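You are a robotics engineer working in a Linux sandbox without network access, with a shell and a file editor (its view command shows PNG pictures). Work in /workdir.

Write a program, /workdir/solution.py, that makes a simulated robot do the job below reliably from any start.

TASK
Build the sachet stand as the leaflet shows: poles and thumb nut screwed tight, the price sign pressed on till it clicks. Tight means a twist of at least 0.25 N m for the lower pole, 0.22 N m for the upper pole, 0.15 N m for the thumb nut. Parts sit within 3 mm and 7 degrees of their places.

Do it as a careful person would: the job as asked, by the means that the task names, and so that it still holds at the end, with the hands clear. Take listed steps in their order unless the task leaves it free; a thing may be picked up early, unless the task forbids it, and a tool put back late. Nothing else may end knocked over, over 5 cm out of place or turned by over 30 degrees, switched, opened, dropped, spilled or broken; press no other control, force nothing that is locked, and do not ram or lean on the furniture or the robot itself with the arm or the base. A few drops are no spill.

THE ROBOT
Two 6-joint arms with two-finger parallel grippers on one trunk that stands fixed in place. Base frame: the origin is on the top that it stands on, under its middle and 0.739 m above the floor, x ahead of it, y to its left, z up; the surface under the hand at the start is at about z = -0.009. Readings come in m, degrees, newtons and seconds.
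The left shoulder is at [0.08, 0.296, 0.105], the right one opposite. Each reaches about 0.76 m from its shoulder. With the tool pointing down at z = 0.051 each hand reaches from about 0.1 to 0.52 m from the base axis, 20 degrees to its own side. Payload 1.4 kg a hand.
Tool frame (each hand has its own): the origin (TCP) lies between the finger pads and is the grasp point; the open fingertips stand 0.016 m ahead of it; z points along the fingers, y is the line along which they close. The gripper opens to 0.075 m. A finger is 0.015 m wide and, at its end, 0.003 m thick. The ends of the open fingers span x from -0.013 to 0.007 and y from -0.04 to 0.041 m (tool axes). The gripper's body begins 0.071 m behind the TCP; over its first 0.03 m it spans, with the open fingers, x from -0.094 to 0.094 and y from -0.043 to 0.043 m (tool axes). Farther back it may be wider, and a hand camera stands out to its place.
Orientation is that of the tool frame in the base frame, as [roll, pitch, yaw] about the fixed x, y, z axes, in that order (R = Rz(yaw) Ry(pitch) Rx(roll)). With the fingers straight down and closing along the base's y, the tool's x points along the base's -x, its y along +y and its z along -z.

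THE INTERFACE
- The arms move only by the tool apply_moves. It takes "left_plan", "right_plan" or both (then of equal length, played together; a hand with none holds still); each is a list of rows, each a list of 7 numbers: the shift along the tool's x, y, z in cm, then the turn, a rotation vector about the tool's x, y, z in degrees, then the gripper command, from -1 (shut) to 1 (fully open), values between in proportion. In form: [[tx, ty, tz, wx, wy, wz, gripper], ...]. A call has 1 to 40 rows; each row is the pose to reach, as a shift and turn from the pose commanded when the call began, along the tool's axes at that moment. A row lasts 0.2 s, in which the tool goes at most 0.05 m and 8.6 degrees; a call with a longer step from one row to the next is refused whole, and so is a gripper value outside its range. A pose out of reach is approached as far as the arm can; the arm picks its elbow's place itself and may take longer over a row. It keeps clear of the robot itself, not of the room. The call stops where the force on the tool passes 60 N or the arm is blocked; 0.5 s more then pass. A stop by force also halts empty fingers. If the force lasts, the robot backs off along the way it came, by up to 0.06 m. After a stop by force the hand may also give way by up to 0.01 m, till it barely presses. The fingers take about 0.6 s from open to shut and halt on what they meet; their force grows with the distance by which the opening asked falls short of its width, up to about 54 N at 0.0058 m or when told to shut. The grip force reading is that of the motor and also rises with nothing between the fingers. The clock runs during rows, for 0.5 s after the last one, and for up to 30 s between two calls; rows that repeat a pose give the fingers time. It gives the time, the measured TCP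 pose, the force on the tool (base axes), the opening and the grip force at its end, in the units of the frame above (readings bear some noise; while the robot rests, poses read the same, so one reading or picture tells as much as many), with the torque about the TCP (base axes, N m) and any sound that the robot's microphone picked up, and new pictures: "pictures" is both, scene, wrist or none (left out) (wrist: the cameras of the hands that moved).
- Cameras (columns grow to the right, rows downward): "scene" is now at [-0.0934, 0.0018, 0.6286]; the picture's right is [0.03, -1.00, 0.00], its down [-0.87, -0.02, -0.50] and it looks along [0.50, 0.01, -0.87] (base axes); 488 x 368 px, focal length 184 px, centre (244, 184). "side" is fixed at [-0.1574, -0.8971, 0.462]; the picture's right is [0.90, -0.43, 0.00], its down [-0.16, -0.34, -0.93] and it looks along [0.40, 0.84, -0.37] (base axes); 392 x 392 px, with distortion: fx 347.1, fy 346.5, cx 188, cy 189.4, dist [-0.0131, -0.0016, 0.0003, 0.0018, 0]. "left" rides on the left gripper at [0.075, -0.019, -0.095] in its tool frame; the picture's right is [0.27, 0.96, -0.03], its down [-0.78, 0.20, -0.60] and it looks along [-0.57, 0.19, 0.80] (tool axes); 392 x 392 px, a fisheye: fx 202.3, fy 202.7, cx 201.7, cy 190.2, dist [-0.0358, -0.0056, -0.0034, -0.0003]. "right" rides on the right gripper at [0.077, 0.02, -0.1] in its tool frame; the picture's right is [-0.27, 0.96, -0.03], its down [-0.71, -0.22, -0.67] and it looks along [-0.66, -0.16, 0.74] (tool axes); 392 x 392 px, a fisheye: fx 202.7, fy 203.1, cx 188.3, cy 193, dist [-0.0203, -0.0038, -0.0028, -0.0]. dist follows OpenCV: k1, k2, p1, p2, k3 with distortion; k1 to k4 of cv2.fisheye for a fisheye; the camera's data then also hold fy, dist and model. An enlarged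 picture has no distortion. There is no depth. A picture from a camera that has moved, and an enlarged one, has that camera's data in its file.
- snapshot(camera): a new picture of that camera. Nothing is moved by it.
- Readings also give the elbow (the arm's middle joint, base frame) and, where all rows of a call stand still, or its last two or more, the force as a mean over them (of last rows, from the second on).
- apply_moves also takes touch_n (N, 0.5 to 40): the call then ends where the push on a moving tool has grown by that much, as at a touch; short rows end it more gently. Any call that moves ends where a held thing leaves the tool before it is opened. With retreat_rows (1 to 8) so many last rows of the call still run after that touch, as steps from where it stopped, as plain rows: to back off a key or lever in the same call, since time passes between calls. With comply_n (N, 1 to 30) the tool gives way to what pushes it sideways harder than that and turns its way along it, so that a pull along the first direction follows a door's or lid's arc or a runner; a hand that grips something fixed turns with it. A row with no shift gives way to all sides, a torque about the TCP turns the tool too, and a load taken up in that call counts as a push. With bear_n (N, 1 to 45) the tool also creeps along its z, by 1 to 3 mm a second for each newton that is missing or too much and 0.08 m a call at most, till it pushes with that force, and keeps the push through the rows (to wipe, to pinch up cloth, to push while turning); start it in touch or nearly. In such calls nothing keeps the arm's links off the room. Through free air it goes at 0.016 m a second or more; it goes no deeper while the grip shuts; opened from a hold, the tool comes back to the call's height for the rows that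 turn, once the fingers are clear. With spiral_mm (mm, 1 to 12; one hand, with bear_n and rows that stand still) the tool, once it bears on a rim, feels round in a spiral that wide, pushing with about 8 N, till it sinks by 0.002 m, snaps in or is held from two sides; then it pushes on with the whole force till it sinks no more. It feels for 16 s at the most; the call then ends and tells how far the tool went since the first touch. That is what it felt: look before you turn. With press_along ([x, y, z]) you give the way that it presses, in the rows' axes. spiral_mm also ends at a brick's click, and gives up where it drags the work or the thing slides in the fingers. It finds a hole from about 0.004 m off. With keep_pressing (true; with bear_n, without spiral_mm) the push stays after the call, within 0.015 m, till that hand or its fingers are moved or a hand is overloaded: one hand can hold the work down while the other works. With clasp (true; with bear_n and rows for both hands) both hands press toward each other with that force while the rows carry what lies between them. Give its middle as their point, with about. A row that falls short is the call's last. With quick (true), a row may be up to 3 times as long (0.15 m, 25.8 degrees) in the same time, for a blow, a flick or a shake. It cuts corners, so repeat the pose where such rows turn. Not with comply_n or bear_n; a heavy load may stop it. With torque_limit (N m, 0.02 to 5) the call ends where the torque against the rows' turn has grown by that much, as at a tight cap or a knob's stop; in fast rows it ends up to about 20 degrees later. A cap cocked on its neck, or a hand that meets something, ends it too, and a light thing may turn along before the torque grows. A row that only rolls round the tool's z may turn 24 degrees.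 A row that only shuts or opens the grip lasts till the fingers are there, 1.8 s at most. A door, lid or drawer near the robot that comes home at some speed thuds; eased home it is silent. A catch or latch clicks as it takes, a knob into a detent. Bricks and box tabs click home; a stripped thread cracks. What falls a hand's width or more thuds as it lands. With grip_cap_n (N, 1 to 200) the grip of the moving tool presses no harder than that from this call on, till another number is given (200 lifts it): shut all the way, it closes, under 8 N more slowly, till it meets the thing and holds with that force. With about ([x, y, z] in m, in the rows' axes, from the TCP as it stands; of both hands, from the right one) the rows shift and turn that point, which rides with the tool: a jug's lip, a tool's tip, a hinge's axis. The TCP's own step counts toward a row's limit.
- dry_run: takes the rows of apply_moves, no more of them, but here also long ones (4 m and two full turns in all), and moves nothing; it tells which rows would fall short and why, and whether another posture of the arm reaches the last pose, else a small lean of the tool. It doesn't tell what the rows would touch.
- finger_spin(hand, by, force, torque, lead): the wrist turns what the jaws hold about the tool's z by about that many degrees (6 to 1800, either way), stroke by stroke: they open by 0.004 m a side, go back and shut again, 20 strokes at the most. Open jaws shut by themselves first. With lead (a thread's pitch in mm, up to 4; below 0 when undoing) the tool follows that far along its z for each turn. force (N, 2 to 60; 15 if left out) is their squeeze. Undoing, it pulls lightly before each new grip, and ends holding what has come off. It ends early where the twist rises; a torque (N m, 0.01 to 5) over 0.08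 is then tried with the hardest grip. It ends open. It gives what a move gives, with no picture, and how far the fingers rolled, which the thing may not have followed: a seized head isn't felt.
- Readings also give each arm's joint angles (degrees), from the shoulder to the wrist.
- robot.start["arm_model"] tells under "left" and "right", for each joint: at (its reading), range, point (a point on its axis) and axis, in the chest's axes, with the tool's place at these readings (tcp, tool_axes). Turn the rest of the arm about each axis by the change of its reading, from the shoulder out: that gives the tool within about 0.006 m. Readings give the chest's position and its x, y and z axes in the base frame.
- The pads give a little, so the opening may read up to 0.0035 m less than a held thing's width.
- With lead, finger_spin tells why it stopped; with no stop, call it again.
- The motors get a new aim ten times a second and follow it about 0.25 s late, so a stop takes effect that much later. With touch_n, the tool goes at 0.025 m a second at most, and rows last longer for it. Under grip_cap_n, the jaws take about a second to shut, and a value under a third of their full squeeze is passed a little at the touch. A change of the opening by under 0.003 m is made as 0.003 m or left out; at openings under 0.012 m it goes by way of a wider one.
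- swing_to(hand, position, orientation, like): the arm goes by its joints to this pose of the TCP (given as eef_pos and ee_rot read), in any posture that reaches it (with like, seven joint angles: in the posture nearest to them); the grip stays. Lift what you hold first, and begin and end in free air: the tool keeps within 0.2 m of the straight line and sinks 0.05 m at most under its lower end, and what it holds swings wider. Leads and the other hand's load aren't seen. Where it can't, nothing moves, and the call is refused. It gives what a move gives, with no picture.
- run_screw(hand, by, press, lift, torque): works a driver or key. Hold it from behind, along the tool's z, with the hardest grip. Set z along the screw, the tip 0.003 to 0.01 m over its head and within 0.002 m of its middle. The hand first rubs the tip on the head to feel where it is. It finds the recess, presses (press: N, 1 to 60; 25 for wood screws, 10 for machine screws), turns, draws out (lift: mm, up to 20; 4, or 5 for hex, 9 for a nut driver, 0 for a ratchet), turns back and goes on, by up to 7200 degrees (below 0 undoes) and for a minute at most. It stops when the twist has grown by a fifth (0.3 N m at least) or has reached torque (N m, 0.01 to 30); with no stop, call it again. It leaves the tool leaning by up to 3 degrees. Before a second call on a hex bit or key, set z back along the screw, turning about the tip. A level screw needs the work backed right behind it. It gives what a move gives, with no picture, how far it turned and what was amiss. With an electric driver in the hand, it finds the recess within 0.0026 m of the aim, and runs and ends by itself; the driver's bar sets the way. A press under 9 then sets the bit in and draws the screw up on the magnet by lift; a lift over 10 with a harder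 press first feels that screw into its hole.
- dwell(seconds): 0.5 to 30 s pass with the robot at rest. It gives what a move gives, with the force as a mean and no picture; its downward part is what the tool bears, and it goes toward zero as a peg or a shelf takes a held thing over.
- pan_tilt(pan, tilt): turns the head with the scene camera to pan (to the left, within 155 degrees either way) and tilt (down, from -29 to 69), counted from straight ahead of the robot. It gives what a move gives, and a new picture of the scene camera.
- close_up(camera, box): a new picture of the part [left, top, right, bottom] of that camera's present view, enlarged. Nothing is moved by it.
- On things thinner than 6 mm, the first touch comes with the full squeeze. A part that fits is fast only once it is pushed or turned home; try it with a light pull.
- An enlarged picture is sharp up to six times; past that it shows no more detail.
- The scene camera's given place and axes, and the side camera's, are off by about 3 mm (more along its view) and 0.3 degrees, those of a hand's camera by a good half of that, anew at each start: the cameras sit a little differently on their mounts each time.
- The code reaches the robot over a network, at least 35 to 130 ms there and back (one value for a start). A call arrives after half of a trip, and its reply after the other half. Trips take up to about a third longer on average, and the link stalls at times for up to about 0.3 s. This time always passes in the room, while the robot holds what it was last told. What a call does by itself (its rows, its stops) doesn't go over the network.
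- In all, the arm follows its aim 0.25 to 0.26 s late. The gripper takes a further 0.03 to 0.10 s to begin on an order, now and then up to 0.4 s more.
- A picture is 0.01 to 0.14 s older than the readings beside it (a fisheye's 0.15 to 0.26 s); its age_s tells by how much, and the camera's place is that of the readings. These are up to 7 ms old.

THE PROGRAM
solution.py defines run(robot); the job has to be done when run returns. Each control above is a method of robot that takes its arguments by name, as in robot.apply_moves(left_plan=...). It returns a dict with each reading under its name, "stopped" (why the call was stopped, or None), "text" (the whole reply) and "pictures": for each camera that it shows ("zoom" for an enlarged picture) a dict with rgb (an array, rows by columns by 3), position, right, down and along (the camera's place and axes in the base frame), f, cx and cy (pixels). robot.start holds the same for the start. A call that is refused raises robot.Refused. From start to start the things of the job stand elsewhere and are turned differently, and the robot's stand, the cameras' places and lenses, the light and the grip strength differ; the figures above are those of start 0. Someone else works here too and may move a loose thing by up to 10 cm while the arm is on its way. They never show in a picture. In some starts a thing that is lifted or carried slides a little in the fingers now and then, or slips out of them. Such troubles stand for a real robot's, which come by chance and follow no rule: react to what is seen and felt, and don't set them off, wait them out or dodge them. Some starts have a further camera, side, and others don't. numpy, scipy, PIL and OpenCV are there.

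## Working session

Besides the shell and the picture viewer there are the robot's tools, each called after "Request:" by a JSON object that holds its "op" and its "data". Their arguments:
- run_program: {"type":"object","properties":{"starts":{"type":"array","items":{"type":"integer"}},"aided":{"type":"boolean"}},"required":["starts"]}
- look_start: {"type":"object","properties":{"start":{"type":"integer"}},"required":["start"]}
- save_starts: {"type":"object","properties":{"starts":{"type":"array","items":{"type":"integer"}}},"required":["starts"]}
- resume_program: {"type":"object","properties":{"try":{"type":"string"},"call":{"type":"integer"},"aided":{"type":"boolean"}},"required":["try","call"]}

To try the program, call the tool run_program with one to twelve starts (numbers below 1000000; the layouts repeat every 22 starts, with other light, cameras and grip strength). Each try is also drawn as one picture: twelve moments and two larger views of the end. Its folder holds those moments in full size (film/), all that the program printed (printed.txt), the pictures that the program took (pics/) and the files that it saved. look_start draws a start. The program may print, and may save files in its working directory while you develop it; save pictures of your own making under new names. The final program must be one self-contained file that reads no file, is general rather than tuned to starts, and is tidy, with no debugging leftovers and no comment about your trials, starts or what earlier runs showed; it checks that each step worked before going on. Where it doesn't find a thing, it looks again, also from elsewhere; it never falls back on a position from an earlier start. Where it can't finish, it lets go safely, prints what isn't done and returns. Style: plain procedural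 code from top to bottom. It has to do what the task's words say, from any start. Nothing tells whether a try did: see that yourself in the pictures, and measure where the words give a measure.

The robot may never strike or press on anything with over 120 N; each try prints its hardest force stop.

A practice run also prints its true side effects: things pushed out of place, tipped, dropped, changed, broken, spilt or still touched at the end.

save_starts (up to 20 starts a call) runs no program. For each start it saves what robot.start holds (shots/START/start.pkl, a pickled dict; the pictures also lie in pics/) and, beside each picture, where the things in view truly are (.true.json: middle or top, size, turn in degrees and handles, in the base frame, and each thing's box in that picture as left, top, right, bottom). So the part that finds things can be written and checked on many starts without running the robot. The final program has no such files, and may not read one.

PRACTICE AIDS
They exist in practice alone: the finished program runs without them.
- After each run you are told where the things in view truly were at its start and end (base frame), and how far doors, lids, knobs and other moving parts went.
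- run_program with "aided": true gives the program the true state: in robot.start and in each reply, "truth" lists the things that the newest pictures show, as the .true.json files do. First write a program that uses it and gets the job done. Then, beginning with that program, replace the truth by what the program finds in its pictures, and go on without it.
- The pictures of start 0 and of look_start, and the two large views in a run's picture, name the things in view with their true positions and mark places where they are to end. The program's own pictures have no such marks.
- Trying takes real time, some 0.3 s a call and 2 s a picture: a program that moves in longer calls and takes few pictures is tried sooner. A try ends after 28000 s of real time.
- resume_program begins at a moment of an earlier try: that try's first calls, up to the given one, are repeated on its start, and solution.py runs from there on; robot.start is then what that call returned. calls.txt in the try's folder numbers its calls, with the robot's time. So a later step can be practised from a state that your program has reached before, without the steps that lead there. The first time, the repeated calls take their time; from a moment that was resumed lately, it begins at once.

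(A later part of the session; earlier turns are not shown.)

Request:
{"op": "run_program", "data": {"starts": [0,1,2,3,4,5,6,7,8,9,10,11], "aided": true}}

```text
start 0: the program ran to its end; ended at 74 s after 56 calls; force stops 0; side effects: none; picture: runs/007_start0/film.png
truly, at the start (base frame, m): stand foot middle [0.367, -0.145, 0.012], turned 101.0 degrees; collar middle [0.339, 0.037, -0.002], turned -59.0 degrees; slotted hub middle [0.352, 0.192, 0.002], turned -12.0 degrees; hook arm middle [0.099, 0.002, 0.004], turned 108.0 degrees; hook arm middle [0.166, -0.24, 0.004], turned -36.0 degrees; hook arm middle [0.249, -0.004, 0.004], turned -110.0 degrees; hook arm middle [0.221, 0.103, 0.004], turned -138.0 degrees; hook arm middle [0.139, -0.024, 0.004], turned -87.0 degrees; hook arm middle [0.466, 0.037, 0.004], turned -115.0 degrees; hub cover middle [0.413, -0.403, -0.005], turned 106.0 degrees; lower pole middle [0.209, -0.133, 0.004], turned -123.0 degrees; upper pole middle [0.492, -0.244, 0.054], turned -118.0 degrees; thumb nut middle [0.262, -0.29, -0.003], turned 159.0 degrees; price sign middle [0.176, -0.353, 0.008], turned 105.0 degrees; rosette middle [0.347, -0.512, 0.0], turned -44.0 degrees; rosette middle [0.428, -0.551, 0.0], turned -125.0 degrees
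truly, at the end (base frame, m): stand foot middle [0.367, -0.145, 0.012], turned 101.0 degrees; collar middle [0.339, 0.037, -0.002], turned -59.0 degrees; slotted hub middle [0.352, 0.192, 0.002], turned -12.0 degrees; hook arm middle [0.099, 0.002, 0.004], turned 108.0 degrees; hook arm middle [0.166, -0.24, 0.004], turned -36.0 degrees; hook arm middle [0.249, -0.004, 0.004], turned -110.0 degrees; hook arm middle [0.221, 0.103, 0.004], turned -138.0 degrees; hook arm middle [0.139, -0.024, 0.004], turned -87.0 degrees; hook arm middle [0.466, 0.037, 0.004], turned -115.0 degrees; hub cover middle [0.413, -0.403, -0.005], turned 106.0 degrees; lower pole middle [0.209, -0.133, 0.004], turned -123.0 degrees; upper pole middle [0.492, -0.244, 0.054], turned -118.0 degrees; thumb nut middle [0.262, -0.29, -0.003], turned 159.0 degrees; price sign middle [0.176, -0.353, 0.008], turned 105.0 degrees; rosette middle [0.347, -0.512, 0.0], turned -44.0 degrees; sachet stand leaflet middle [0.618, -0.019, 0.122], turned -102.0 degrees
6 2.0 54

start 1: the program ran to its end; ended at 70 s after 61 calls; force stops 0; side effects: none; picture: runs/007_start1/film.png
truly, at the start (base frame, m): stand foot middle [0.356, -0.074, 0.021], turned -109.0 degrees; collar middle [0.266, -0.25, 0.007], turned 112.0 degrees; slotted hub middle [0.125, -0.102, 0.011], turned -50.0 degrees; hook arm middle [0.185, 0.233, 0.013], turned -139.0 degrees; hook arm middle [0.253, -0.006, 0.013], turned -112.0 degrees; hook arm middle [0.471, -0.119, 0.013], turned -94.0 degrees; hook arm middle [0.419, 0.125, 0.013], turned -54.0 degrees; hook arm middle [0.468, 0.135, 0.013], turned 105.0 degrees; hook arm middle [0.336, 0.178, 0.013], turned -99.0 degrees; hub cover middle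 [0.35, -0.327, 0.004], turned -42.0 degrees; lower pole middle [0.279, 0.189, 0.012], turned -79.0 degrees; upper pole middle [0.494, -0.227, 0.064], turned -125.0 degrees; thumb nut middle [0.18, 0.108, 0.006], turned 137.0 degrees; price sign middle [0.265, 0.101, 0.016], turned -103.0 degrees; rosette middle [0.423, -0.403, 0.008], turned -97.0 degrees; rosette middle [0.349, -0.422, 0.008], turned -113.0 degrees
truly, at the end (base frame, m): stand foot middle [0.356, -0.074, 0.021], turned -109.0 degrees; collar middle [0.266, -0.25, 0.007], turned 112.0 degrees; slotted hub middle [0.125, -0.102, 0.011], turned -50.0 degrees; hook arm middle [0.185, 0.233, 0.013], turned -139.0 degrees; hook arm middle [0.253, -0.006, 0.013], turned -112.0 degrees; hook arm middle [0.471, -0.119, 0.013], turned -94.0 degrees; hook arm middle [0.419, 0.125, 0.013], turned -54.0 degrees; hook arm middle [0.468, 0.135, 0.013], turned 105.0 degrees; hook arm middle [0.336, 0.178, 0.013], turned -99.0 degrees; hub cover middle [0.35, -0.327, 0.004], turned -42.0 degrees; lower pole middle [0.279, 0.189, 0.012], turned -79.0 degrees; upper pole middle [0.494, -0.227, 0.064], turned -125.0 degrees; thumb nut middle [0.18, 0.108, 0.006], turned 137.0 degrees; price sign middle [0.265, 0.101, 0.016], turned -103.0 degrees; rosette middle [0.423, -0.403, 0.008], turned -97.0 degrees; rosette middle [0.349, -0.422, 0.008], turned -113.0 degrees
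12 4.0 54

start 2: the program ran to its end; ended at 63 s after 58 calls; force stops 0; side effects: none; picture: runs/007_start2/film.png
truly, at the start (base frame, m): stand foot middle [0.371, 0.047, 0.012], turned -172.0 degrees; collar middle [0.151, 0.058, -0.002], turned 178.0 degrees; slotted hub middle [0.162, -0.141, 0.002], turned 58.0 degrees; hook arm middle [0.354, 0.425, 0.004], turned -123.0 degrees; hook arm middle [0.456, 0.203, 0.004], turned -83.0 degrees; hook arm middle [0.186, 0.465, 0.004], turned 78.0 degrees; hook arm middle [0.088, 0.146, 0.004], turned -147.0 degrees; hook arm middle [0.481, 0.333, 0.004], turned 88.0 degrees; hook arm middle [0.234, 0.256, 0.004], turned 121.0 degrees; hub cover middle [0.348, -0.164, -0.005], turned -125.0 degrees; lower pole middle [0.298, 0.254, 0.004], turned 91.0 degrees; upper pole middle [0.446, -0.1, 0.055], turned -101.0 degrees; thumb nut middle [0.368, 0.271, -0.003], turned 95.0 degrees; price sign middle [0.165, 0.384, 0.008], turned 168.0 degrees; rosette middle [0.329, -0.27, -0.001], turned -77.0 degrees; rosette middle [0.418, -0.366, -0.001], turned -63.0 degrees
truly, at the end (base frame, m): stand foot middle [0.371, 0.047, 0.012], turned -172.0 degrees; collar middle [0.151, 0.058, -0.002], turned 178.0 degrees; slotted hub middle [0.162, -0.141, 0.002], turned 58.0 degrees; hook arm middle [0.354, 0.425, 0.004], turned -123.0 degrees; hook arm middle [0.456, 0.203, 0.004], turned -83.0 degrees; hook arm middle [0.088, 0.146, 0.004], turned -147.0 degrees; hook arm middle [0.481, 0.333, 0.004], turned 88.0 degrees; hook arm middle [0.234, 0.256, 0.004], turned 121.0 degrees; hub cover middle [0.348, -0.164, -0.005], turned -125.0 degrees; lower pole middle [0.298, 0.254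, 0.004], turned 91.0 degrees; upper pole middle [0.446, -0.1, 0.055], turned -101.0 degrees; thumb nut middle [0.368, 0.271, -0.003], turned 95.0 degrees; price sign middle [0.165, 0.384, 0.008], turned 168.0 degrees; rosette middle [0.329, -0.27, -0.001], turned -77.0 degrees; rosette middle [0.418, -0.366, -0.001], turned -63.0 degrees; plug-in bulb middle [0.299, -0.354, -0.001], turned -67.0 degrees
9 2.2 52

start 3: the program ran to its end; ended at 68 s after 60 calls; force stops 0; side effects: none; picture: runs/007_start3/film.png
truly, at the start (base frame, m): stand foot middle [0.332, 0.036, 0.019], turned -105.0 degrees; collar middle [0.309, -0.144, 0.006], turned 61.0 degrees; slotted hub middle [0.454, 0.003, 0.01], turned -74.0 degrees; hook arm middle [0.481, 0.215, 0.012], turned -41.0 degrees; hook arm middle [0.119, 0.01, 0.012], turned -37.0 degrees; hook arm middle [0.475, 0.152, 0.012], turned -171.0 degrees; hook arm middle [0.509, 0.384, 0.012], turned -112.0 degrees; hook arm middle [0.269, -0.272, 0.012], turned 78.0 degrees; hook arm middle [0.127, 0.279, 0.012], turned 76.0 degrees; hub cover middle [0.18, -0.091, 0.003], turned 179.0 degrees; lower pole middle [0.328, 0.356, 0.011], turned -124.0 degrees; upper pole middle [0.396, -0.136, 0.061], turned -145.0 degrees; thumb nut middle [0.175, 0.056, 0.005], turned -174.0 degrees; price sign middle [0.256, 0.152, 0.015], turned 84.0 degrees; rosette middle [0.405, -0.412, 0.007], turned -71.0 degrees; rosette middle [0.304, -0.375, 0.007], turned -83.0 degrees
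truly, at the end (base frame, m): stand foot middle [0.332, 0.036, 0.019], turned -105.0 degrees; collar middle [0.309, -0.144, 0.006], turned 61.0 degrees; slotted hub middle [0.454, 0.003, 0.01], turned -74.0 degrees; hook arm middle [0.481, 0.215, 0.012], turned -41.0 degrees; hook arm middle [0.119, 0.01, 0.012], turned -37.0 degrees; hook arm middle [0.475, 0.152, 0.012], turned -171.0 degrees; hook arm middle [0.509, 0.384, 0.012], turned -112.0 degrees; hook arm middle [0.269, -0.272, 0.012], turned 78.0 degrees; hook arm middle [0.127, 0.279, 0.012], turned 76.0 degrees; hub cover middle [0.18, -0.091, 0.003], turned 179.0 degrees; lower pole middle [0.328, 0.356, 0.011], turned -124.0 degrees; upper pole middle [0.396, -0.136, 0.061], turned -145.0 degrees; thumb nut middle [0.175, 0.056, 0.005], turned -174.0 degrees; price sign middle [0.256, 0.152, 0.015], turned 84.0 degrees; rosette middle [0.304, -0.375, 0.007], turned -83.0 degrees; rosette middle [0.405, -0.412, 0.007], turned -71.0 degrees
9 2.4 56

start 4: the program ran to its end; ended at 67 s after 54 calls; force stops 0; side effects: none; picture: runs/007_start4/film.png
truly, at the start (base frame, m): stand foot middle [0.419, -0.12, 0.021], turned -100.0 degrees; collar middle [0.379, -0.434, 0.007], turned 12.0 degrees; slotted hub middle [0.204, -0.366, 0.011], turned -137.0 degrees; hook arm middle [0.286, -0.089, 0.013], turned -143.0 degrees; hook arm middle [0.138, 0.137, 0.013], turned -122.0 degrees; hook arm middle [0.209, -0.013, 0.013], turned 45.0 degrees; hook arm middle [0.441, 0.246, 0.013], turned -58.0 degrees; hook arm middle [0.321, 0.022, 0.013], turned 141.0 degrees; hook arm middle [0.51, 0.135, 0.013], turned 81.0 degrees; hub cover middle [0.416, 0.041, 0.004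], turned -80.0 degrees; lower pole middle [0.272, -0.259, 0.012], turned 12.0 degrees; upper pole middle [0.365, -0.276, 0.062], turned -97.0 degrees; thumb nut middle [0.177, -0.172, 0.006], turned 108.0 degrees; price sign middle [0.416, 0.133, 0.016], turned 130.0 degrees; rosette middle [0.306, -0.471, 0.008], turned -130.0 degrees; rosette middle [0.413, -0.513, 0.008], turned -77.0 degrees
truly, at the end (base frame, m): stand foot middle [0.419, -0.12, 0.021], turned -100.0 degrees; collar middle [0.379, -0.434, 0.007], turned 12.0 degrees; slotted hub middle [0.204, -0.366, 0.011], turned -137.0 degrees; hook arm middle [0.286, -0.089, 0.013], turned -143.0 degrees; hook arm middle [0.138, 0.137, 0.013], turned -122.0 degrees; hook arm middle [0.209, -0.013, 0.013], turned 45.0 degrees; hook arm middle [0.441, 0.246, 0.013], turned -58.0 degrees; hook arm middle [0.321, 0.022, 0.013], turned 141.0 degrees; hook arm middle [0.51, 0.135, 0.013], turned 81.0 degrees; hub cover middle [0.416, 0.041, 0.004], turned -80.0 degrees; lower pole middle [0.272, -0.259, 0.012], turned 12.0 degrees; upper pole middle [0.365, -0.276, 0.062], turned -97.0 degrees; thumb nut middle [0.177, -0.172, 0.006], turned 108.0 degrees; price sign middle [0.416, 0.133, 0.016], turned 130.0 degrees; rosette middle [0.306, -0.471, 0.008], turned -130.0 degrees; plug-in bulb middle [0.242, -0.454, 0.009], turned -75.0 degrees
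6 1.7 52

start 5: the program ran to its end; ended at 52 s after 54 calls; force stops 0; side effects: none; picture: runs/007_start5/film.png
truly, at the start (base frame, m): stand foot middle [0.407, 0.215, 0.019], turned -123.0 degrees; collar middle [0.464, 0.496, 0.004], turned 82.0 degrees; slotted hub middle [0.36, 0.56, 0.008], turned -62.0 degrees; hook arm middle [0.242, 0.278, 0.011], turned -126.0 degrees; hook arm middle [0.12, 0.435, 0.011], turned 14.0 degrees; hook arm middle [0.191, 0.483, 0.011], turned 104.0 degrees; hook arm middle [0.273, 0.361, 0.011], turned 160.0 degrees; hook arm middle [0.243, 0.576, 0.011], turned 145.0 degrees; hook arm middle [0.487, 0.411, 0.011], turned -7.0 degrees; hub cover middle [0.24, 0.028, 0.001], turned -170.0 degrees; lower pole middle [0.542, -0.029, 0.01], turned 138.0 degrees; upper pole middle [0.41, 0.03, 0.064], turned -90.0 degrees; thumb nut middle [0.337, 0.014, 0.003], turned -51.0 degrees; price sign middle [0.251, 0.168, 0.014], turned -49.0 degrees; rosette middle [0.416, -0.289, 0.005], turned -75.0 degrees; rosette middle [0.48, -0.256, 0.005], turned -74.0 degrees
truly, at the end (base frame, m): stand foot middle [0.407, 0.215, 0.019], turned -123.0 degrees; collar middle [0.464, 0.496, 0.004], turned 82.0 degrees; slotted hub middle [0.36, 0.56, 0.008], turned -62.0 degrees; hook arm middle [0.242, 0.278, 0.011], turned -126.0 degrees; hook arm middle [0.12, 0.435, 0.011], turned 14.0 degrees; hook arm middle [0.191, 0.483, 0.011], turned 104.0 degrees; hook arm middle [0.273, 0.361, 0.011], turned 160.0 degrees; hook arm middle [0.243, 0.576, 0.011], turned 145.0 degrees; hook arm middle [0.487, 0.411, 0.011], turned -7.0 degrees; hub cover middle [0.24, 0.028, 0.001], turned -170.0 degrees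; lower pole middle [0.542, -0.029, 0.01], turned 138.0 degrees; upper pole middle [0.41, 0.03, 0.064], turned -90.0 degrees; thumb nut middle [0.337, 0.014, 0.003], turned -51.0 degrees; price sign middle [0.251, 0.168, 0.014], turned -49.0 degrees; rosette middle [0.416, -0.289, 0.005], turned -75.0 degrees; rosette middle [0.313, -0.249, 0.005], turned -68.0 degrees
9 4.9 43

start 6: the program ran to its end; ended at 69 s after 58 calls; force stops 0; side effects: none; picture: runs/007_start6/film.png
truly, at the start (base frame, m): stand foot middle [0.353, -0.087, 0.013], turned 174.0 degrees; collar middle [0.466, 0.035, -0.001], turned -162.0 degrees; slotted hub middle [0.168, -0.355, 0.003], turned 28.0 degrees; hook arm middle [0.165, 0.036, 0.005], turned 169.0 degrees; hook arm middle [0.204, -0.039, 0.005], turned 69.0 degrees; hook arm middle [0.452, -0.192, 0.005], turned -76.0 degrees; hook arm middle [0.179, 0.149, 0.005], turned 54.0 degrees; hook arm middle [0.324, 0.369, 0.005], turned -85.0 degrees; hook arm middle [0.361, 0.083, 0.005], turned -72.0 degrees; hub cover middle [0.221, -0.208, -0.005], turned 27.0 degrees; lower pole middle [0.437, 0.177, 0.004], turned 137.0 degrees; upper pole middle [0.368, -0.227, 0.059], turned -92.0 degrees; thumb nut middle [0.283, 0.107, -0.003], turned 143.0 degrees; price sign middle [0.517, 0.229, 0.009], turned -167.0 degrees; rosette middle [0.419, -0.432, -0.001], turned -60.0 degrees; rosette middle [0.254, -0.433, -0.001], turned -112.0 degrees
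truly, at the end (base frame, m): stand foot middle [0.353, -0.087, 0.013], turned 174.0 degrees; collar middle [0.466, 0.035, -0.001], turned -162.0 degrees; slotted hub middle [0.168, -0.355, 0.003], turned 28.0 degrees; hook arm middle [0.165, 0.036, 0.005], turned 169.0 degrees; hook arm middle [0.204, -0.039, 0.005], turned 69.0 degrees; hook arm middle [0.452, -0.192, 0.005], turned -76.0 degrees; hook arm middle [0.179, 0.149, 0.005], turned 54.0 degrees; hook arm middle [0.324, 0.369, 0.005], turned -85.0 degrees; hook arm middle [0.361, 0.083, 0.005], turned -72.0 degrees; hub cover middle [0.221, -0.208, -0.005], turned 27.0 degrees; lower pole middle [0.437, 0.177, 0.004], turned 137.0 degrees; upper pole middle [0.368, -0.227, 0.059], turned -92.0 degrees; thumb nut middle [0.283, 0.107, -0.003], turned 143.0 degrees; price sign middle [0.517, 0.229, 0.009], turned -167.0 degrees; rosette middle [0.419, -0.432, -0.001], turned -60.0 degrees; rosette middle [0.254, -0.433, -0.001], turned -112.0 degrees
9 5.0 55

start 7: the program ran to its end; ended at 75 s after 64 calls; force stops 0; side effects: none; picture: runs/007_start7/film.png
truly, at the start (base frame, m): stand foot middle [0.359, 0.176, 0.013], turned 102.0 degrees; collar middle [0.422, 0.326, -0.001], turned -143.0 degrees; slotted hub middle [0.203, -0.013, 0.003], turned -167.0 degrees; hook arm middle [0.213, 0.136, 0.005], turned 148.0 degrees; hook arm middle [0.499, -0.07, 0.005], turned -92.0 degrees; hook arm middle [0.371, 0.433, 0.005], turned 83.0 degrees; hook arm middle [0.424, 0.476, 0.005], turned 128.0 degrees; hook arm middle [0.156, 0.222, 0.005], turned 155.0 degrees; hook arm middle [0.087, 0.46, 0.005], turned -22.0 degrees; hub cover middle [0.372, -0.142,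 -0.004], turned 43.0 degrees; lower pole middle [0.325, 0.306, 0.005], turned -38.0 degrees; upper pole middle [0.44, 0.01, 0.058], turned -50.0 degrees; thumb nut middle [0.371, -0.023, -0.002], turned -79.0 degrees; price sign middle [0.44, 0.576, 0.009], turned 141.0 degrees; rosette middle [0.451, -0.269, 0.0], turned -99.0 degrees; rosette middle [0.408, -0.352, 0.0], turned -146.0 degrees
truly, at the end (base frame, m): stand foot middle [0.359, 0.176, 0.013], turned 102.0 degrees; collar middle [0.422, 0.326, -0.001], turned -143.0 degrees; slotted hub middle [0.203, -0.013, 0.003], turned -167.0 degrees; hook arm middle [0.213, 0.136, 0.005], turned 148.0 degrees; hook arm middle [0.499, -0.07, 0.005], turned -92.0 degrees; hook arm middle [0.371, 0.433, 0.005], turned 83.0 degrees; hook arm middle [0.424, 0.476, 0.005], turned 128.0 degrees; hook arm middle [0.156, 0.222, 0.005], turned 155.0 degrees; hook arm middle [0.087, 0.46, 0.005], turned -22.0 degrees; hub cover middle [0.372, -0.142, -0.004], turned 43.0 degrees; lower pole middle [0.325, 0.306, 0.005], turned -38.0 degrees; upper pole middle [0.44, 0.01, 0.058], turned -50.0 degrees; thumb nut middle [0.371, -0.023, -0.002], turned -79.0 degrees; price sign middle [0.44, 0.576, 0.009], turned 141.0 degrees; rosette middle [0.408, -0.352, 0.0], turned -146.0 degrees; rosette middle [0.451, -0.269, 0.0], turned -99.0 degrees
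12 3.7 58

start 8: the program ran to its end; ended at 67 s after 60 calls; force stops 0; side effects: none; picture: runs/007_start8/film.png
truly, at the start (base frame, m): stand foot middle [0.383, 0.069, 0.018], turned -68.0 degrees; collar middle [0.1, -0.164, 0.004], turned 142.0 degrees; slotted hub middle [0.233, -0.299, 0.008], turned -40.0 degrees; hook arm middle [0.105, 0.033, 0.01], turned -129.0 degrees; hook arm middle [0.195, 0.074, 0.01], turned 163.0 degrees; hook arm middle [0.234, 0.03, 0.01], turned 6.0 degrees; hook arm middle [0.15, 0.188, 0.01], turned -13.0 degrees; hook arm middle [0.16, 0.273, 0.01], turned -149.0 degrees; hook arm middle [0.321, 0.216, 0.01], turned -124.0 degrees; hub cover middle [0.363, -0.294, 0.0], turned 93.0 degrees; lower pole middle [0.249, -0.142, 0.009], turned -152.0 degrees; upper pole middle [0.363, -0.153, 0.063], turned -102.0 degrees; thumb nut middle [0.464, 0.215, 0.003], turned -129.0 degrees; price sign middle [0.276, 0.356, 0.013], turned 178.0 degrees; rosette middle [0.456, -0.359, 0.005], turned -140.0 degrees; rosette middle [0.375, -0.393, 0.005], turned -64.0 degrees
truly, at the end (base frame, m): stand foot middle [0.383, 0.069, 0.018], turned -68.0 degrees; collar middle [0.1, -0.164, 0.004], turned 142.0 degrees; slotted hub middle [0.233, -0.299, 0.008], turned -40.0 degrees; hook arm middle [0.105, 0.033, 0.01], turned -129.0 degrees; hook arm middle [0.195, 0.074, 0.01], turned 163.0 degrees; hook arm middle [0.234, 0.03, 0.01], turned 6.0 degrees; hook arm middle [0.15, 0.188, 0.01], turned -13.0 degrees; hook arm middle [0.16, 0.273, 0.01], turned -149.0 degrees; hook arm middle [0.321, 0.216, 0.01], turned -124.0 degrees; hub cover middle [0.363, -0.294, 0.0], turned 93.0 degrees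; lower pole middle [0.249, -0.142, 0.009], turned -152.0 degrees; upper pole middle [0.363, -0.153, 0.063], turned -102.0 degrees; thumb nut middle [0.464, 0.215, 0.003], turned -129.0 degrees; price sign middle [0.276, 0.356, 0.013], turned 178.0 degrees; rosette middle [0.375, -0.393, 0.005], turned -64.0 degrees; rosette middle [0.456, -0.359, 0.005], turned -140.0 degrees
12 3.9 52

start 9: the program ran to its end; ended at 59 s after 59 calls; force stops 0; side effects: none; picture: runs/007_start9/film.png
truly, at the start (base frame, m): stand foot middle [0.338, -0.039, 0.014], turned 92.0 degrees; collar middle [0.108, -0.189, 0.0], turned 176.0 degrees; slotted hub middle [0.234, -0.133, 0.004], turned -2.0 degrees; hook arm middle [0.298, 0.354, 0.006], turned -6.0 degrees; hook arm middle [0.167, -0.038, 0.006], turned -26.0 degrees; hook arm middle [0.23, 0.027, 0.006], turned -85.0 degrees; hook arm middle [0.382, 0.196, 0.006], turned -65.0 degrees; hook arm middle [0.002, -0.167, 0.006], turned -16.0 degrees; hook arm middle [0.209, 0.19, 0.006], turned -69.0 degrees; hub cover middle [0.22, -0.286, -0.002], turned 66.0 degrees; lower pole middle [0.298, 0.24, 0.006], turned -172.0 degrees; upper pole middle [0.324, -0.147, 0.054], turned -101.0 degrees; thumb nut middle [0.169, 0.072, 0.0], turned -88.0 degrees; price sign middle [0.425, 0.253, 0.009], turned -81.0 degrees; rosette middle [0.33, -0.393, 0.002], turned -65.0 degrees; rosette middle [0.343, -0.474, 0.002], turned -77.0 degrees
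truly, at the end (base frame, m): stand foot middle [0.338, -0.039, 0.014], turned 92.0 degrees; collar middle [0.108, -0.189, 0.0], turned 176.0 degrees; slotted hub middle [0.234, -0.133, 0.004], turned -2.0 degrees; hook arm middle [0.298, 0.354, 0.006], turned -6.0 degrees; hook arm middle [0.167, -0.038, 0.006], turned -26.0 degrees; hook arm middle [0.23, 0.027, 0.006], turned -85.0 degrees; hook arm middle [0.382, 0.196, 0.006], turned -65.0 degrees; hook arm middle [0.002, -0.167, 0.006], turned -16.0 degrees; hook arm middle [0.209, 0.19, 0.006], turned -69.0 degrees; hub cover middle [0.22, -0.286, -0.002], turned 66.0 degrees; lower pole middle [0.298, 0.24, 0.006], turned -172.0 degrees; upper pole middle [0.324, -0.147, 0.054], turned -101.0 degrees; thumb nut middle [0.169, 0.072, 0.0], turned -88.0 degrees; price sign middle [0.425, 0.253, 0.009], turned -81.0 degrees; rosette middle [0.33, -0.393, 0.002], turned -65.0 degrees; sachet stand leaflet middle [0.566, 0.065, 0.12], turned -97.0 degrees
12 4.0 45

start 10: the program ran to its end; ended at 62 s after 59 calls; force stops 0; side effects: none; picture: runs/007_start10/film.png
truly, at the start (base frame, m): stand foot middle [0.361, -0.006, 0.02], turned -114.0 degrees; collar middle [0.405, 0.236, 0.006], turned -22.0 degrees; slotted hub middle [0.25, -0.225, 0.01], turned 160.0 degrees; hook arm middle [0.447, 0.14, 0.012], turned 150.0 degrees; hook arm middle [0.165, 0.289, 0.012], turned 75.0 degrees; hook arm middle [0.249, 0.062, 0.012], turned 77.0 degrees; hook arm middle [0.34, 0.189, 0.012], turned 32.0 degrees; hook arm middle [0.481, 0.042, 0.012], turned 69.0 degrees; hook arm middle [0.241, 0.184, 0.012], turned -34.0 degrees; hub cover middle [0.138, 0.116, 0.003],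 turned -60.0 degrees; lower pole middle [0.381, 0.348, 0.011], turned 75.0 degrees; upper pole middle [0.411, -0.149, 0.061], turned -89.0 degrees; thumb nut middle [0.426, -0.266, 0.005], turned 44.0 degrees; price sign middle [0.504, 0.296, 0.015], turned -136.0 degrees; rosette middle [0.409, -0.393, 0.007], turned -72.0 degrees; rosette middle [0.278, -0.308, 0.007], turned -144.0 degrees
truly, at the end (base frame, m): stand foot middle [0.361, -0.006, 0.02], turned -114.0 degrees; collar middle [0.405, 0.236, 0.006], turned -22.0 degrees; slotted hub middle [0.25, -0.225, 0.01], turned 160.0 degrees; hook arm middle [0.447, 0.14, 0.012], turned 150.0 degrees; hook arm middle [0.165, 0.289, 0.012], turned 75.0 degrees; hook arm middle [0.249, 0.062, 0.012], turned 77.0 degrees; hook arm middle [0.34, 0.189, 0.012], turned 32.0 degrees; hook arm middle [0.481, 0.042, 0.012], turned 69.0 degrees; hook arm middle [0.241, 0.184, 0.012], turned -34.0 degrees; hub cover middle [0.138, 0.116, 0.003], turned -60.0 degrees; lower pole middle [0.381, 0.348, 0.011], turned 75.0 degrees; upper pole middle [0.411, -0.149, 0.061], turned -89.0 degrees; thumb nut middle [0.426, -0.266, 0.005], turned 44.0 degrees; price sign middle [0.504, 0.296, 0.015], turned -136.0 degrees; rosette middle [0.409, -0.393, 0.007], turned -72.0 degrees; rosette middle [0.278, -0.308, 0.007], turned -144.0 degrees
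12 4.5 47

start 11: the program ran to its end; ended at 63 s after 61 calls; force stops 0; side effects: none; picture: runs/007_start11/film.png
truly, at the start (base frame, m): stand foot middle [0.331, 0.045, 0.016], turned -79.0 degrees; collar middle [0.347, 0.255, 0.001], turned -59.0 degrees; slotted hub middle [0.23, 0.322, 0.005], turned 36.0 degrees; hook arm middle [0.171, 0.033, 0.008], turned 122.0 degrees; hook arm middle [0.437, -0.171, 0.008], turned 24.0 degrees; hook arm middle [0.219, 0.107, 0.008], turned -98.0 degrees; hook arm middle [0.373, 0.403, 0.008], turned -66.0 degrees; hook arm middle [0.347, 0.191, 0.008], turned -32.0 degrees; hook arm middle [0.412, 0.249, 0.008], turned 84.0 degrees; hub cover middle [0.326, -0.297, -0.002], turned -41.0 degrees; lower pole middle [0.44, 0.081, 0.007], turned 96.0 degrees; upper pole middle [0.415, -0.029, 0.06], turned -114.0 degrees; thumb nut middle [0.148, -0.245, 0.0], turned -78.0 degrees; price sign middle [0.311, -0.125, 0.011], turned 45.0 degrees; rosette middle [0.411, -0.349, 0.002], turned -99.0 degrees; rosette middle [0.37, -0.402, 0.002], turned -66.0 degrees
truly, at the end (base frame, m): stand foot middle [0.331, 0.045, 0.016], turned -79.0 degrees; collar middle [0.347, 0.255, 0.001], turned -59.0 degrees; slotted hub middle [0.23, 0.322, 0.005], turned 36.0 degrees; hook arm middle [0.171, 0.033, 0.008], turned 122.0 degrees; hook arm middle [0.437, -0.171, 0.008], turned 24.0 degrees; hook arm middle [0.219, 0.107, 0.008], turned -98.0 degrees; hook arm middle [0.373, 0.403, 0.008], turned -66.0 degrees; hook arm middle [0.347, 0.191, 0.008], turned -32.0 degrees; hook arm middle [0.412, 0.249, 0.008], turned 84.0 degrees; hub cover middle [0.326, -0.297, -0.002], turned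 -41.0 degrees; lower pole middle [0.44, 0.081, 0.007], turned 96.0 degrees; upper pole middle [0.415, -0.029, 0.06], turned -114.0 degrees; thumb nut middle [0.148, -0.245, 0.0], turned -78.0 degrees; price sign middle [0.311, -0.125, 0.011], turned 45.0 degrees; rosette middle [0.411, -0.349, 0.002], turned -99.0 degrees; rosette middle [0.37, -0.402, 0.002], turned -66.0 degrees
12 3.3 53
```

```bash
cd /workdir && ls && ls dev runs src && cat dev/kin1.py && cat dev/mot0.py && cat dev/truthcam.py
```

```text
dev
mont.py
pics
runs
shots
solution.py
src
start0
tmp
dev:
an4.py
blobpnp.py
kin0.py
kin1.py
mot0.py
ov6.py
truthcam.py

runs:
001_start0
003_start0
003_start1
003_start6
004_start1
004_start6
004_start8
005_start10
005_start6
006_start5
007_start0
007_start1
007_start10
007_start11
007_start2
007_start3
007_start4
007_start5
007_start6
007_start7
007_start8
007_start9

src:
import numpy as np
from scipy.spatial.transform import Rotation
SIDE = {"left": 1, "right": -1}
DOWN = np.diag([-1.0, 1.0, -1.0])
def turn(axis, degrees):
    a = np.radians(degrees)
    c, s = np.cos(a), np.sin(a)
    i = "xyz".index(axis)
    j, k = (i + 1) % 3, (i + 2) % 3
    T = np.zeros(np.shape(a) + (4, 4))
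    T[..., i, i] = T[..., 3, 3] = 1
    T[..., j, j], T[..., j, k], T[..., k, j], T[..., k, k] = c, -s, s, c
    return T
def shift(x, y, z):
    T = np.eye(4); T[:3, 3] = x, y, z
    return T
def links(hand, q):
    q = np.asarray(q, float)
    turret = shift(0.06, 0.3 * SIDE[hand], 0) @ turn("z", q[..., 0])
    upper = turret @ shift(0.02, 0, 0.105) @ turn("y", q[..., 1])
    fore = upper @ shift(0, 0, 0.264) @ turn("y", q[..., 2] - 90)
    wrist = fore @ shift(0.245, 0, 0.06) @ turn("y", q[..., 3] - 90)
    neck = wrist @ shift(0, 0, -0.074) @ turn("x", q[..., 4])
    tool = neck @ turn("z", q[..., 5]) @ shift(-0.044, 0, -0.1663) @ turn("y", 180)
    return turret, upper, fore, wrist, neck, tool
def joints(hand, r):
    j = r[hand + "_joint angles"]; s = SIDE[hand]
    return np.array([-s * j[0], j[1], j[3], j[4], s * (j[5] - 90), s * j[6]])
from types import SimpleNamespace
S=SimpleNamespace(aim={},grip={'left':1.0,'right':1.0},q={},log=[])
SIDE={'left':1,'right':-1}
def FK(h,q): return fk(S.robot.start['arm_model'][h] if 'arm_model' in S.robot.start else S.model[h],[0,0,0.105],q)
def IK(h,p,R):
    az=np.degrees(np.arctan2(p[1]-0.3*SIDE[h],p[0]-0.06))
    return ik(S.robot.start['arm_model'][h] if 'arm_model' in S.robot.start else S.model[h],[0,0,0.105],np.array(p),R,[-SIDE[h]*az,20,100,50,90,0])
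def qr(h): return np.array(S.r[h+'_joint angles'])[J]
def pr(h): return np.array(S.r[h+'_eef_pos']),fromrpy(S.r[h+'_ee_rot'])
def send(h,poses,g=None,**kw):
    if g is not None: S.grip[h]=g
    while poses:
        p0,R0=S.aim[h]; rows=[]
        while poses and len(rows)<40:
            p,R=poses[0]; w=Rot.from_matrix(R0.T@R).as_rotvec(degrees=True)
            if np.linalg.norm(w)>110: break
            rows.append([*map(float,R0.T@(p-p0)*100),*map(float,w),float(S.grip[h])]); S.aim[h]=poses[0]; poses=poses[1:]
        S.r=S.robot.apply_moves(**{h+'_plan':rows},**kw)
        if S.r['stopped']:
            print('STOPPED',S.r['stopped']); S.aim[h]=pr(h); break
    return S.r
def swing(h,p,R):
    S.r=S.robot.swing_to(hand=h,position=[float(v) for v in p],orientation=rpy(R)); S.aim[h]=(np.array(p,float),R)
def jmove(h,q,hold=2,**kw):
    q0=IK(h,*S.aim[h])[0]; n=1
    while True:
        P=[FK(h,q0+(q-q0)*k/n)[:2] for k in range(n+1)]
        if all(np.linalg.norm(a[0]-b[0])<0.035 and Rot.from_matrix(a[1].T@b[1]).magnitude()<np.radians(7) for a,b in zip(P,P[1:])): break
        n+=1
    return send(h,P[1:]+[P[-1]]*hold,**kw)
def line(h,p,R=None,step=0.02,hold=1,**kw):
    p0,R0=S.aim[h]; R=R0 if R is None else R; w=Rot.from_matrix(R@R0.T).as_rotvec(); p=np.array(p,float)
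    n=int(max(np.linalg.norm(p-p0)/step,np.linalg.norm(w)/np.radians(6)))+1
    return send(h,[(p0+(p-p0)*k/n,rv(w*k/n)@R0) for k in range(1,n+1)]+[(p,R)]*hold,**kw)
def camR(p):
    T=np.array([p['right'],p['down'],p['along']]).T
    u,_,vt=np.linalg.svd(T); return u@vt
def proj(p,Xc):
    if p.get('model')=='fisheye':
        r=np.hypot(Xc[:,0],Xc[:,1]); th=np.arctan2(r,Xc[:,2]); k=p['dist']
        td=th*(1+k[0]*th**2+k[1]*th**4+k[2]*th**6+k[3]*th**8)
        return np.c_[p['cx']+p['f']*td*Xc[:,0]/r,p['cy']+p['fy']*td*Xc[:,1]/r]
    return np.c_[p['cx']+p['f']*Xc[:,0]/Xc[:,2],p['cy']+p.get('fy',p['f'])*Xc[:,1]/Xc[:,2]]
def setup(robot):
    S.robot=robot; S.r=s=robot.start; S.mount={}; S.lens=s['pictures']
    for h in SIDE:
        S.aim[h]=p,R=pr(h); c=s['pictures'][h]; S.mount[h]=(R.T@(c['position']-p),R.T@camR(c))
def zoom(cam,X,size):
    c=S.lens[cam]
    if cam in SIDE:
        p,R=pr(cam); p,R=p+R@S.mount[cam][0],R@S.mount[cam][1]
    else: p,R=c['position'],camR(c)
    u=proj(c,(np.array([X])-p)@R)[0]; w=size/np.linalg.norm(X-p)*c['f']/2; H,W=c['rgb'].shape[:2]
    r=S.robot.close_up(camera=cam,box=[int(max(0,u[0]-w)),int(max(0,u[1]-w)),int(min(W,u[0]+w)),int(min(H,u[1]+w))])
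    return r
import numpy as np, itertools
from scipy.optimize import least_squares
from scipy.spatial.transform import Rotation as Rot
def rv(v): return Rot.from_rotvec(np.asarray(v,float)).as_matrix()
def camR(p):
    T=np.array([p['right'],p['down'],p['along']]).T
    u,_,vt=np.linalg.svd(T); return u@vt
def proj(p,Xc):
    if p.get('model')=='fisheye':
        r=np.hypot(Xc[:,0],Xc[:,1]); th=np.arctan2(r,Xc[:,2]); k=p['dist']
        td=th*(1+k[0]*th**2+k[1]*th**4+k[2]*th**6+k[3]*th**8)
        return np.c_[p['cx']+p['f']*td*Xc[:,0]/r,p['cy']+p['fy']*td*Xc[:,1]/r]
    return np.c_[p['cx']+p['f']*Xc[:,0]/Xc[:,2],p['cy']+p.get('fy',p['f'])*Xc[:,1]/Xc[:,2]]
C=np.array(list(itertools.product([-.5,.5],repeat=3)))
def truecam(p,truth):
    H,W=p['rgb'].shape[:2] if 'rgb' in p else (392,392)
    T=[t for t in truth if 'box' in t and t['tilt']==0 and 'leaflet' not in t['name']]
    X=[(C*t['size'])@rv([0,0,np.radians(t['yaw'])]).T+t['centre'] for t in T]
    B=np.array([t['box'] for t in T],float)
    if len(T)<3: return None
    ok=(B>1)&(B<np.array([W,H,W,H])-2)
    R0=camR(p);p0=np.array(p['position'])
    def res(x):
        R=rv(x[3:])@R0;o=[]
        for Xi in X:
            u=proj(p,(Xi-p0-x[:3])@R); o.append(np.r_[u.min(0),u.max(0)])
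        return (np.array(o)-B)[ok]
    r=least_squares(res,np.zeros(6),loss='soft_l1')
    return r.x,np.median(np.abs(r.fun)),ok.sum()
```

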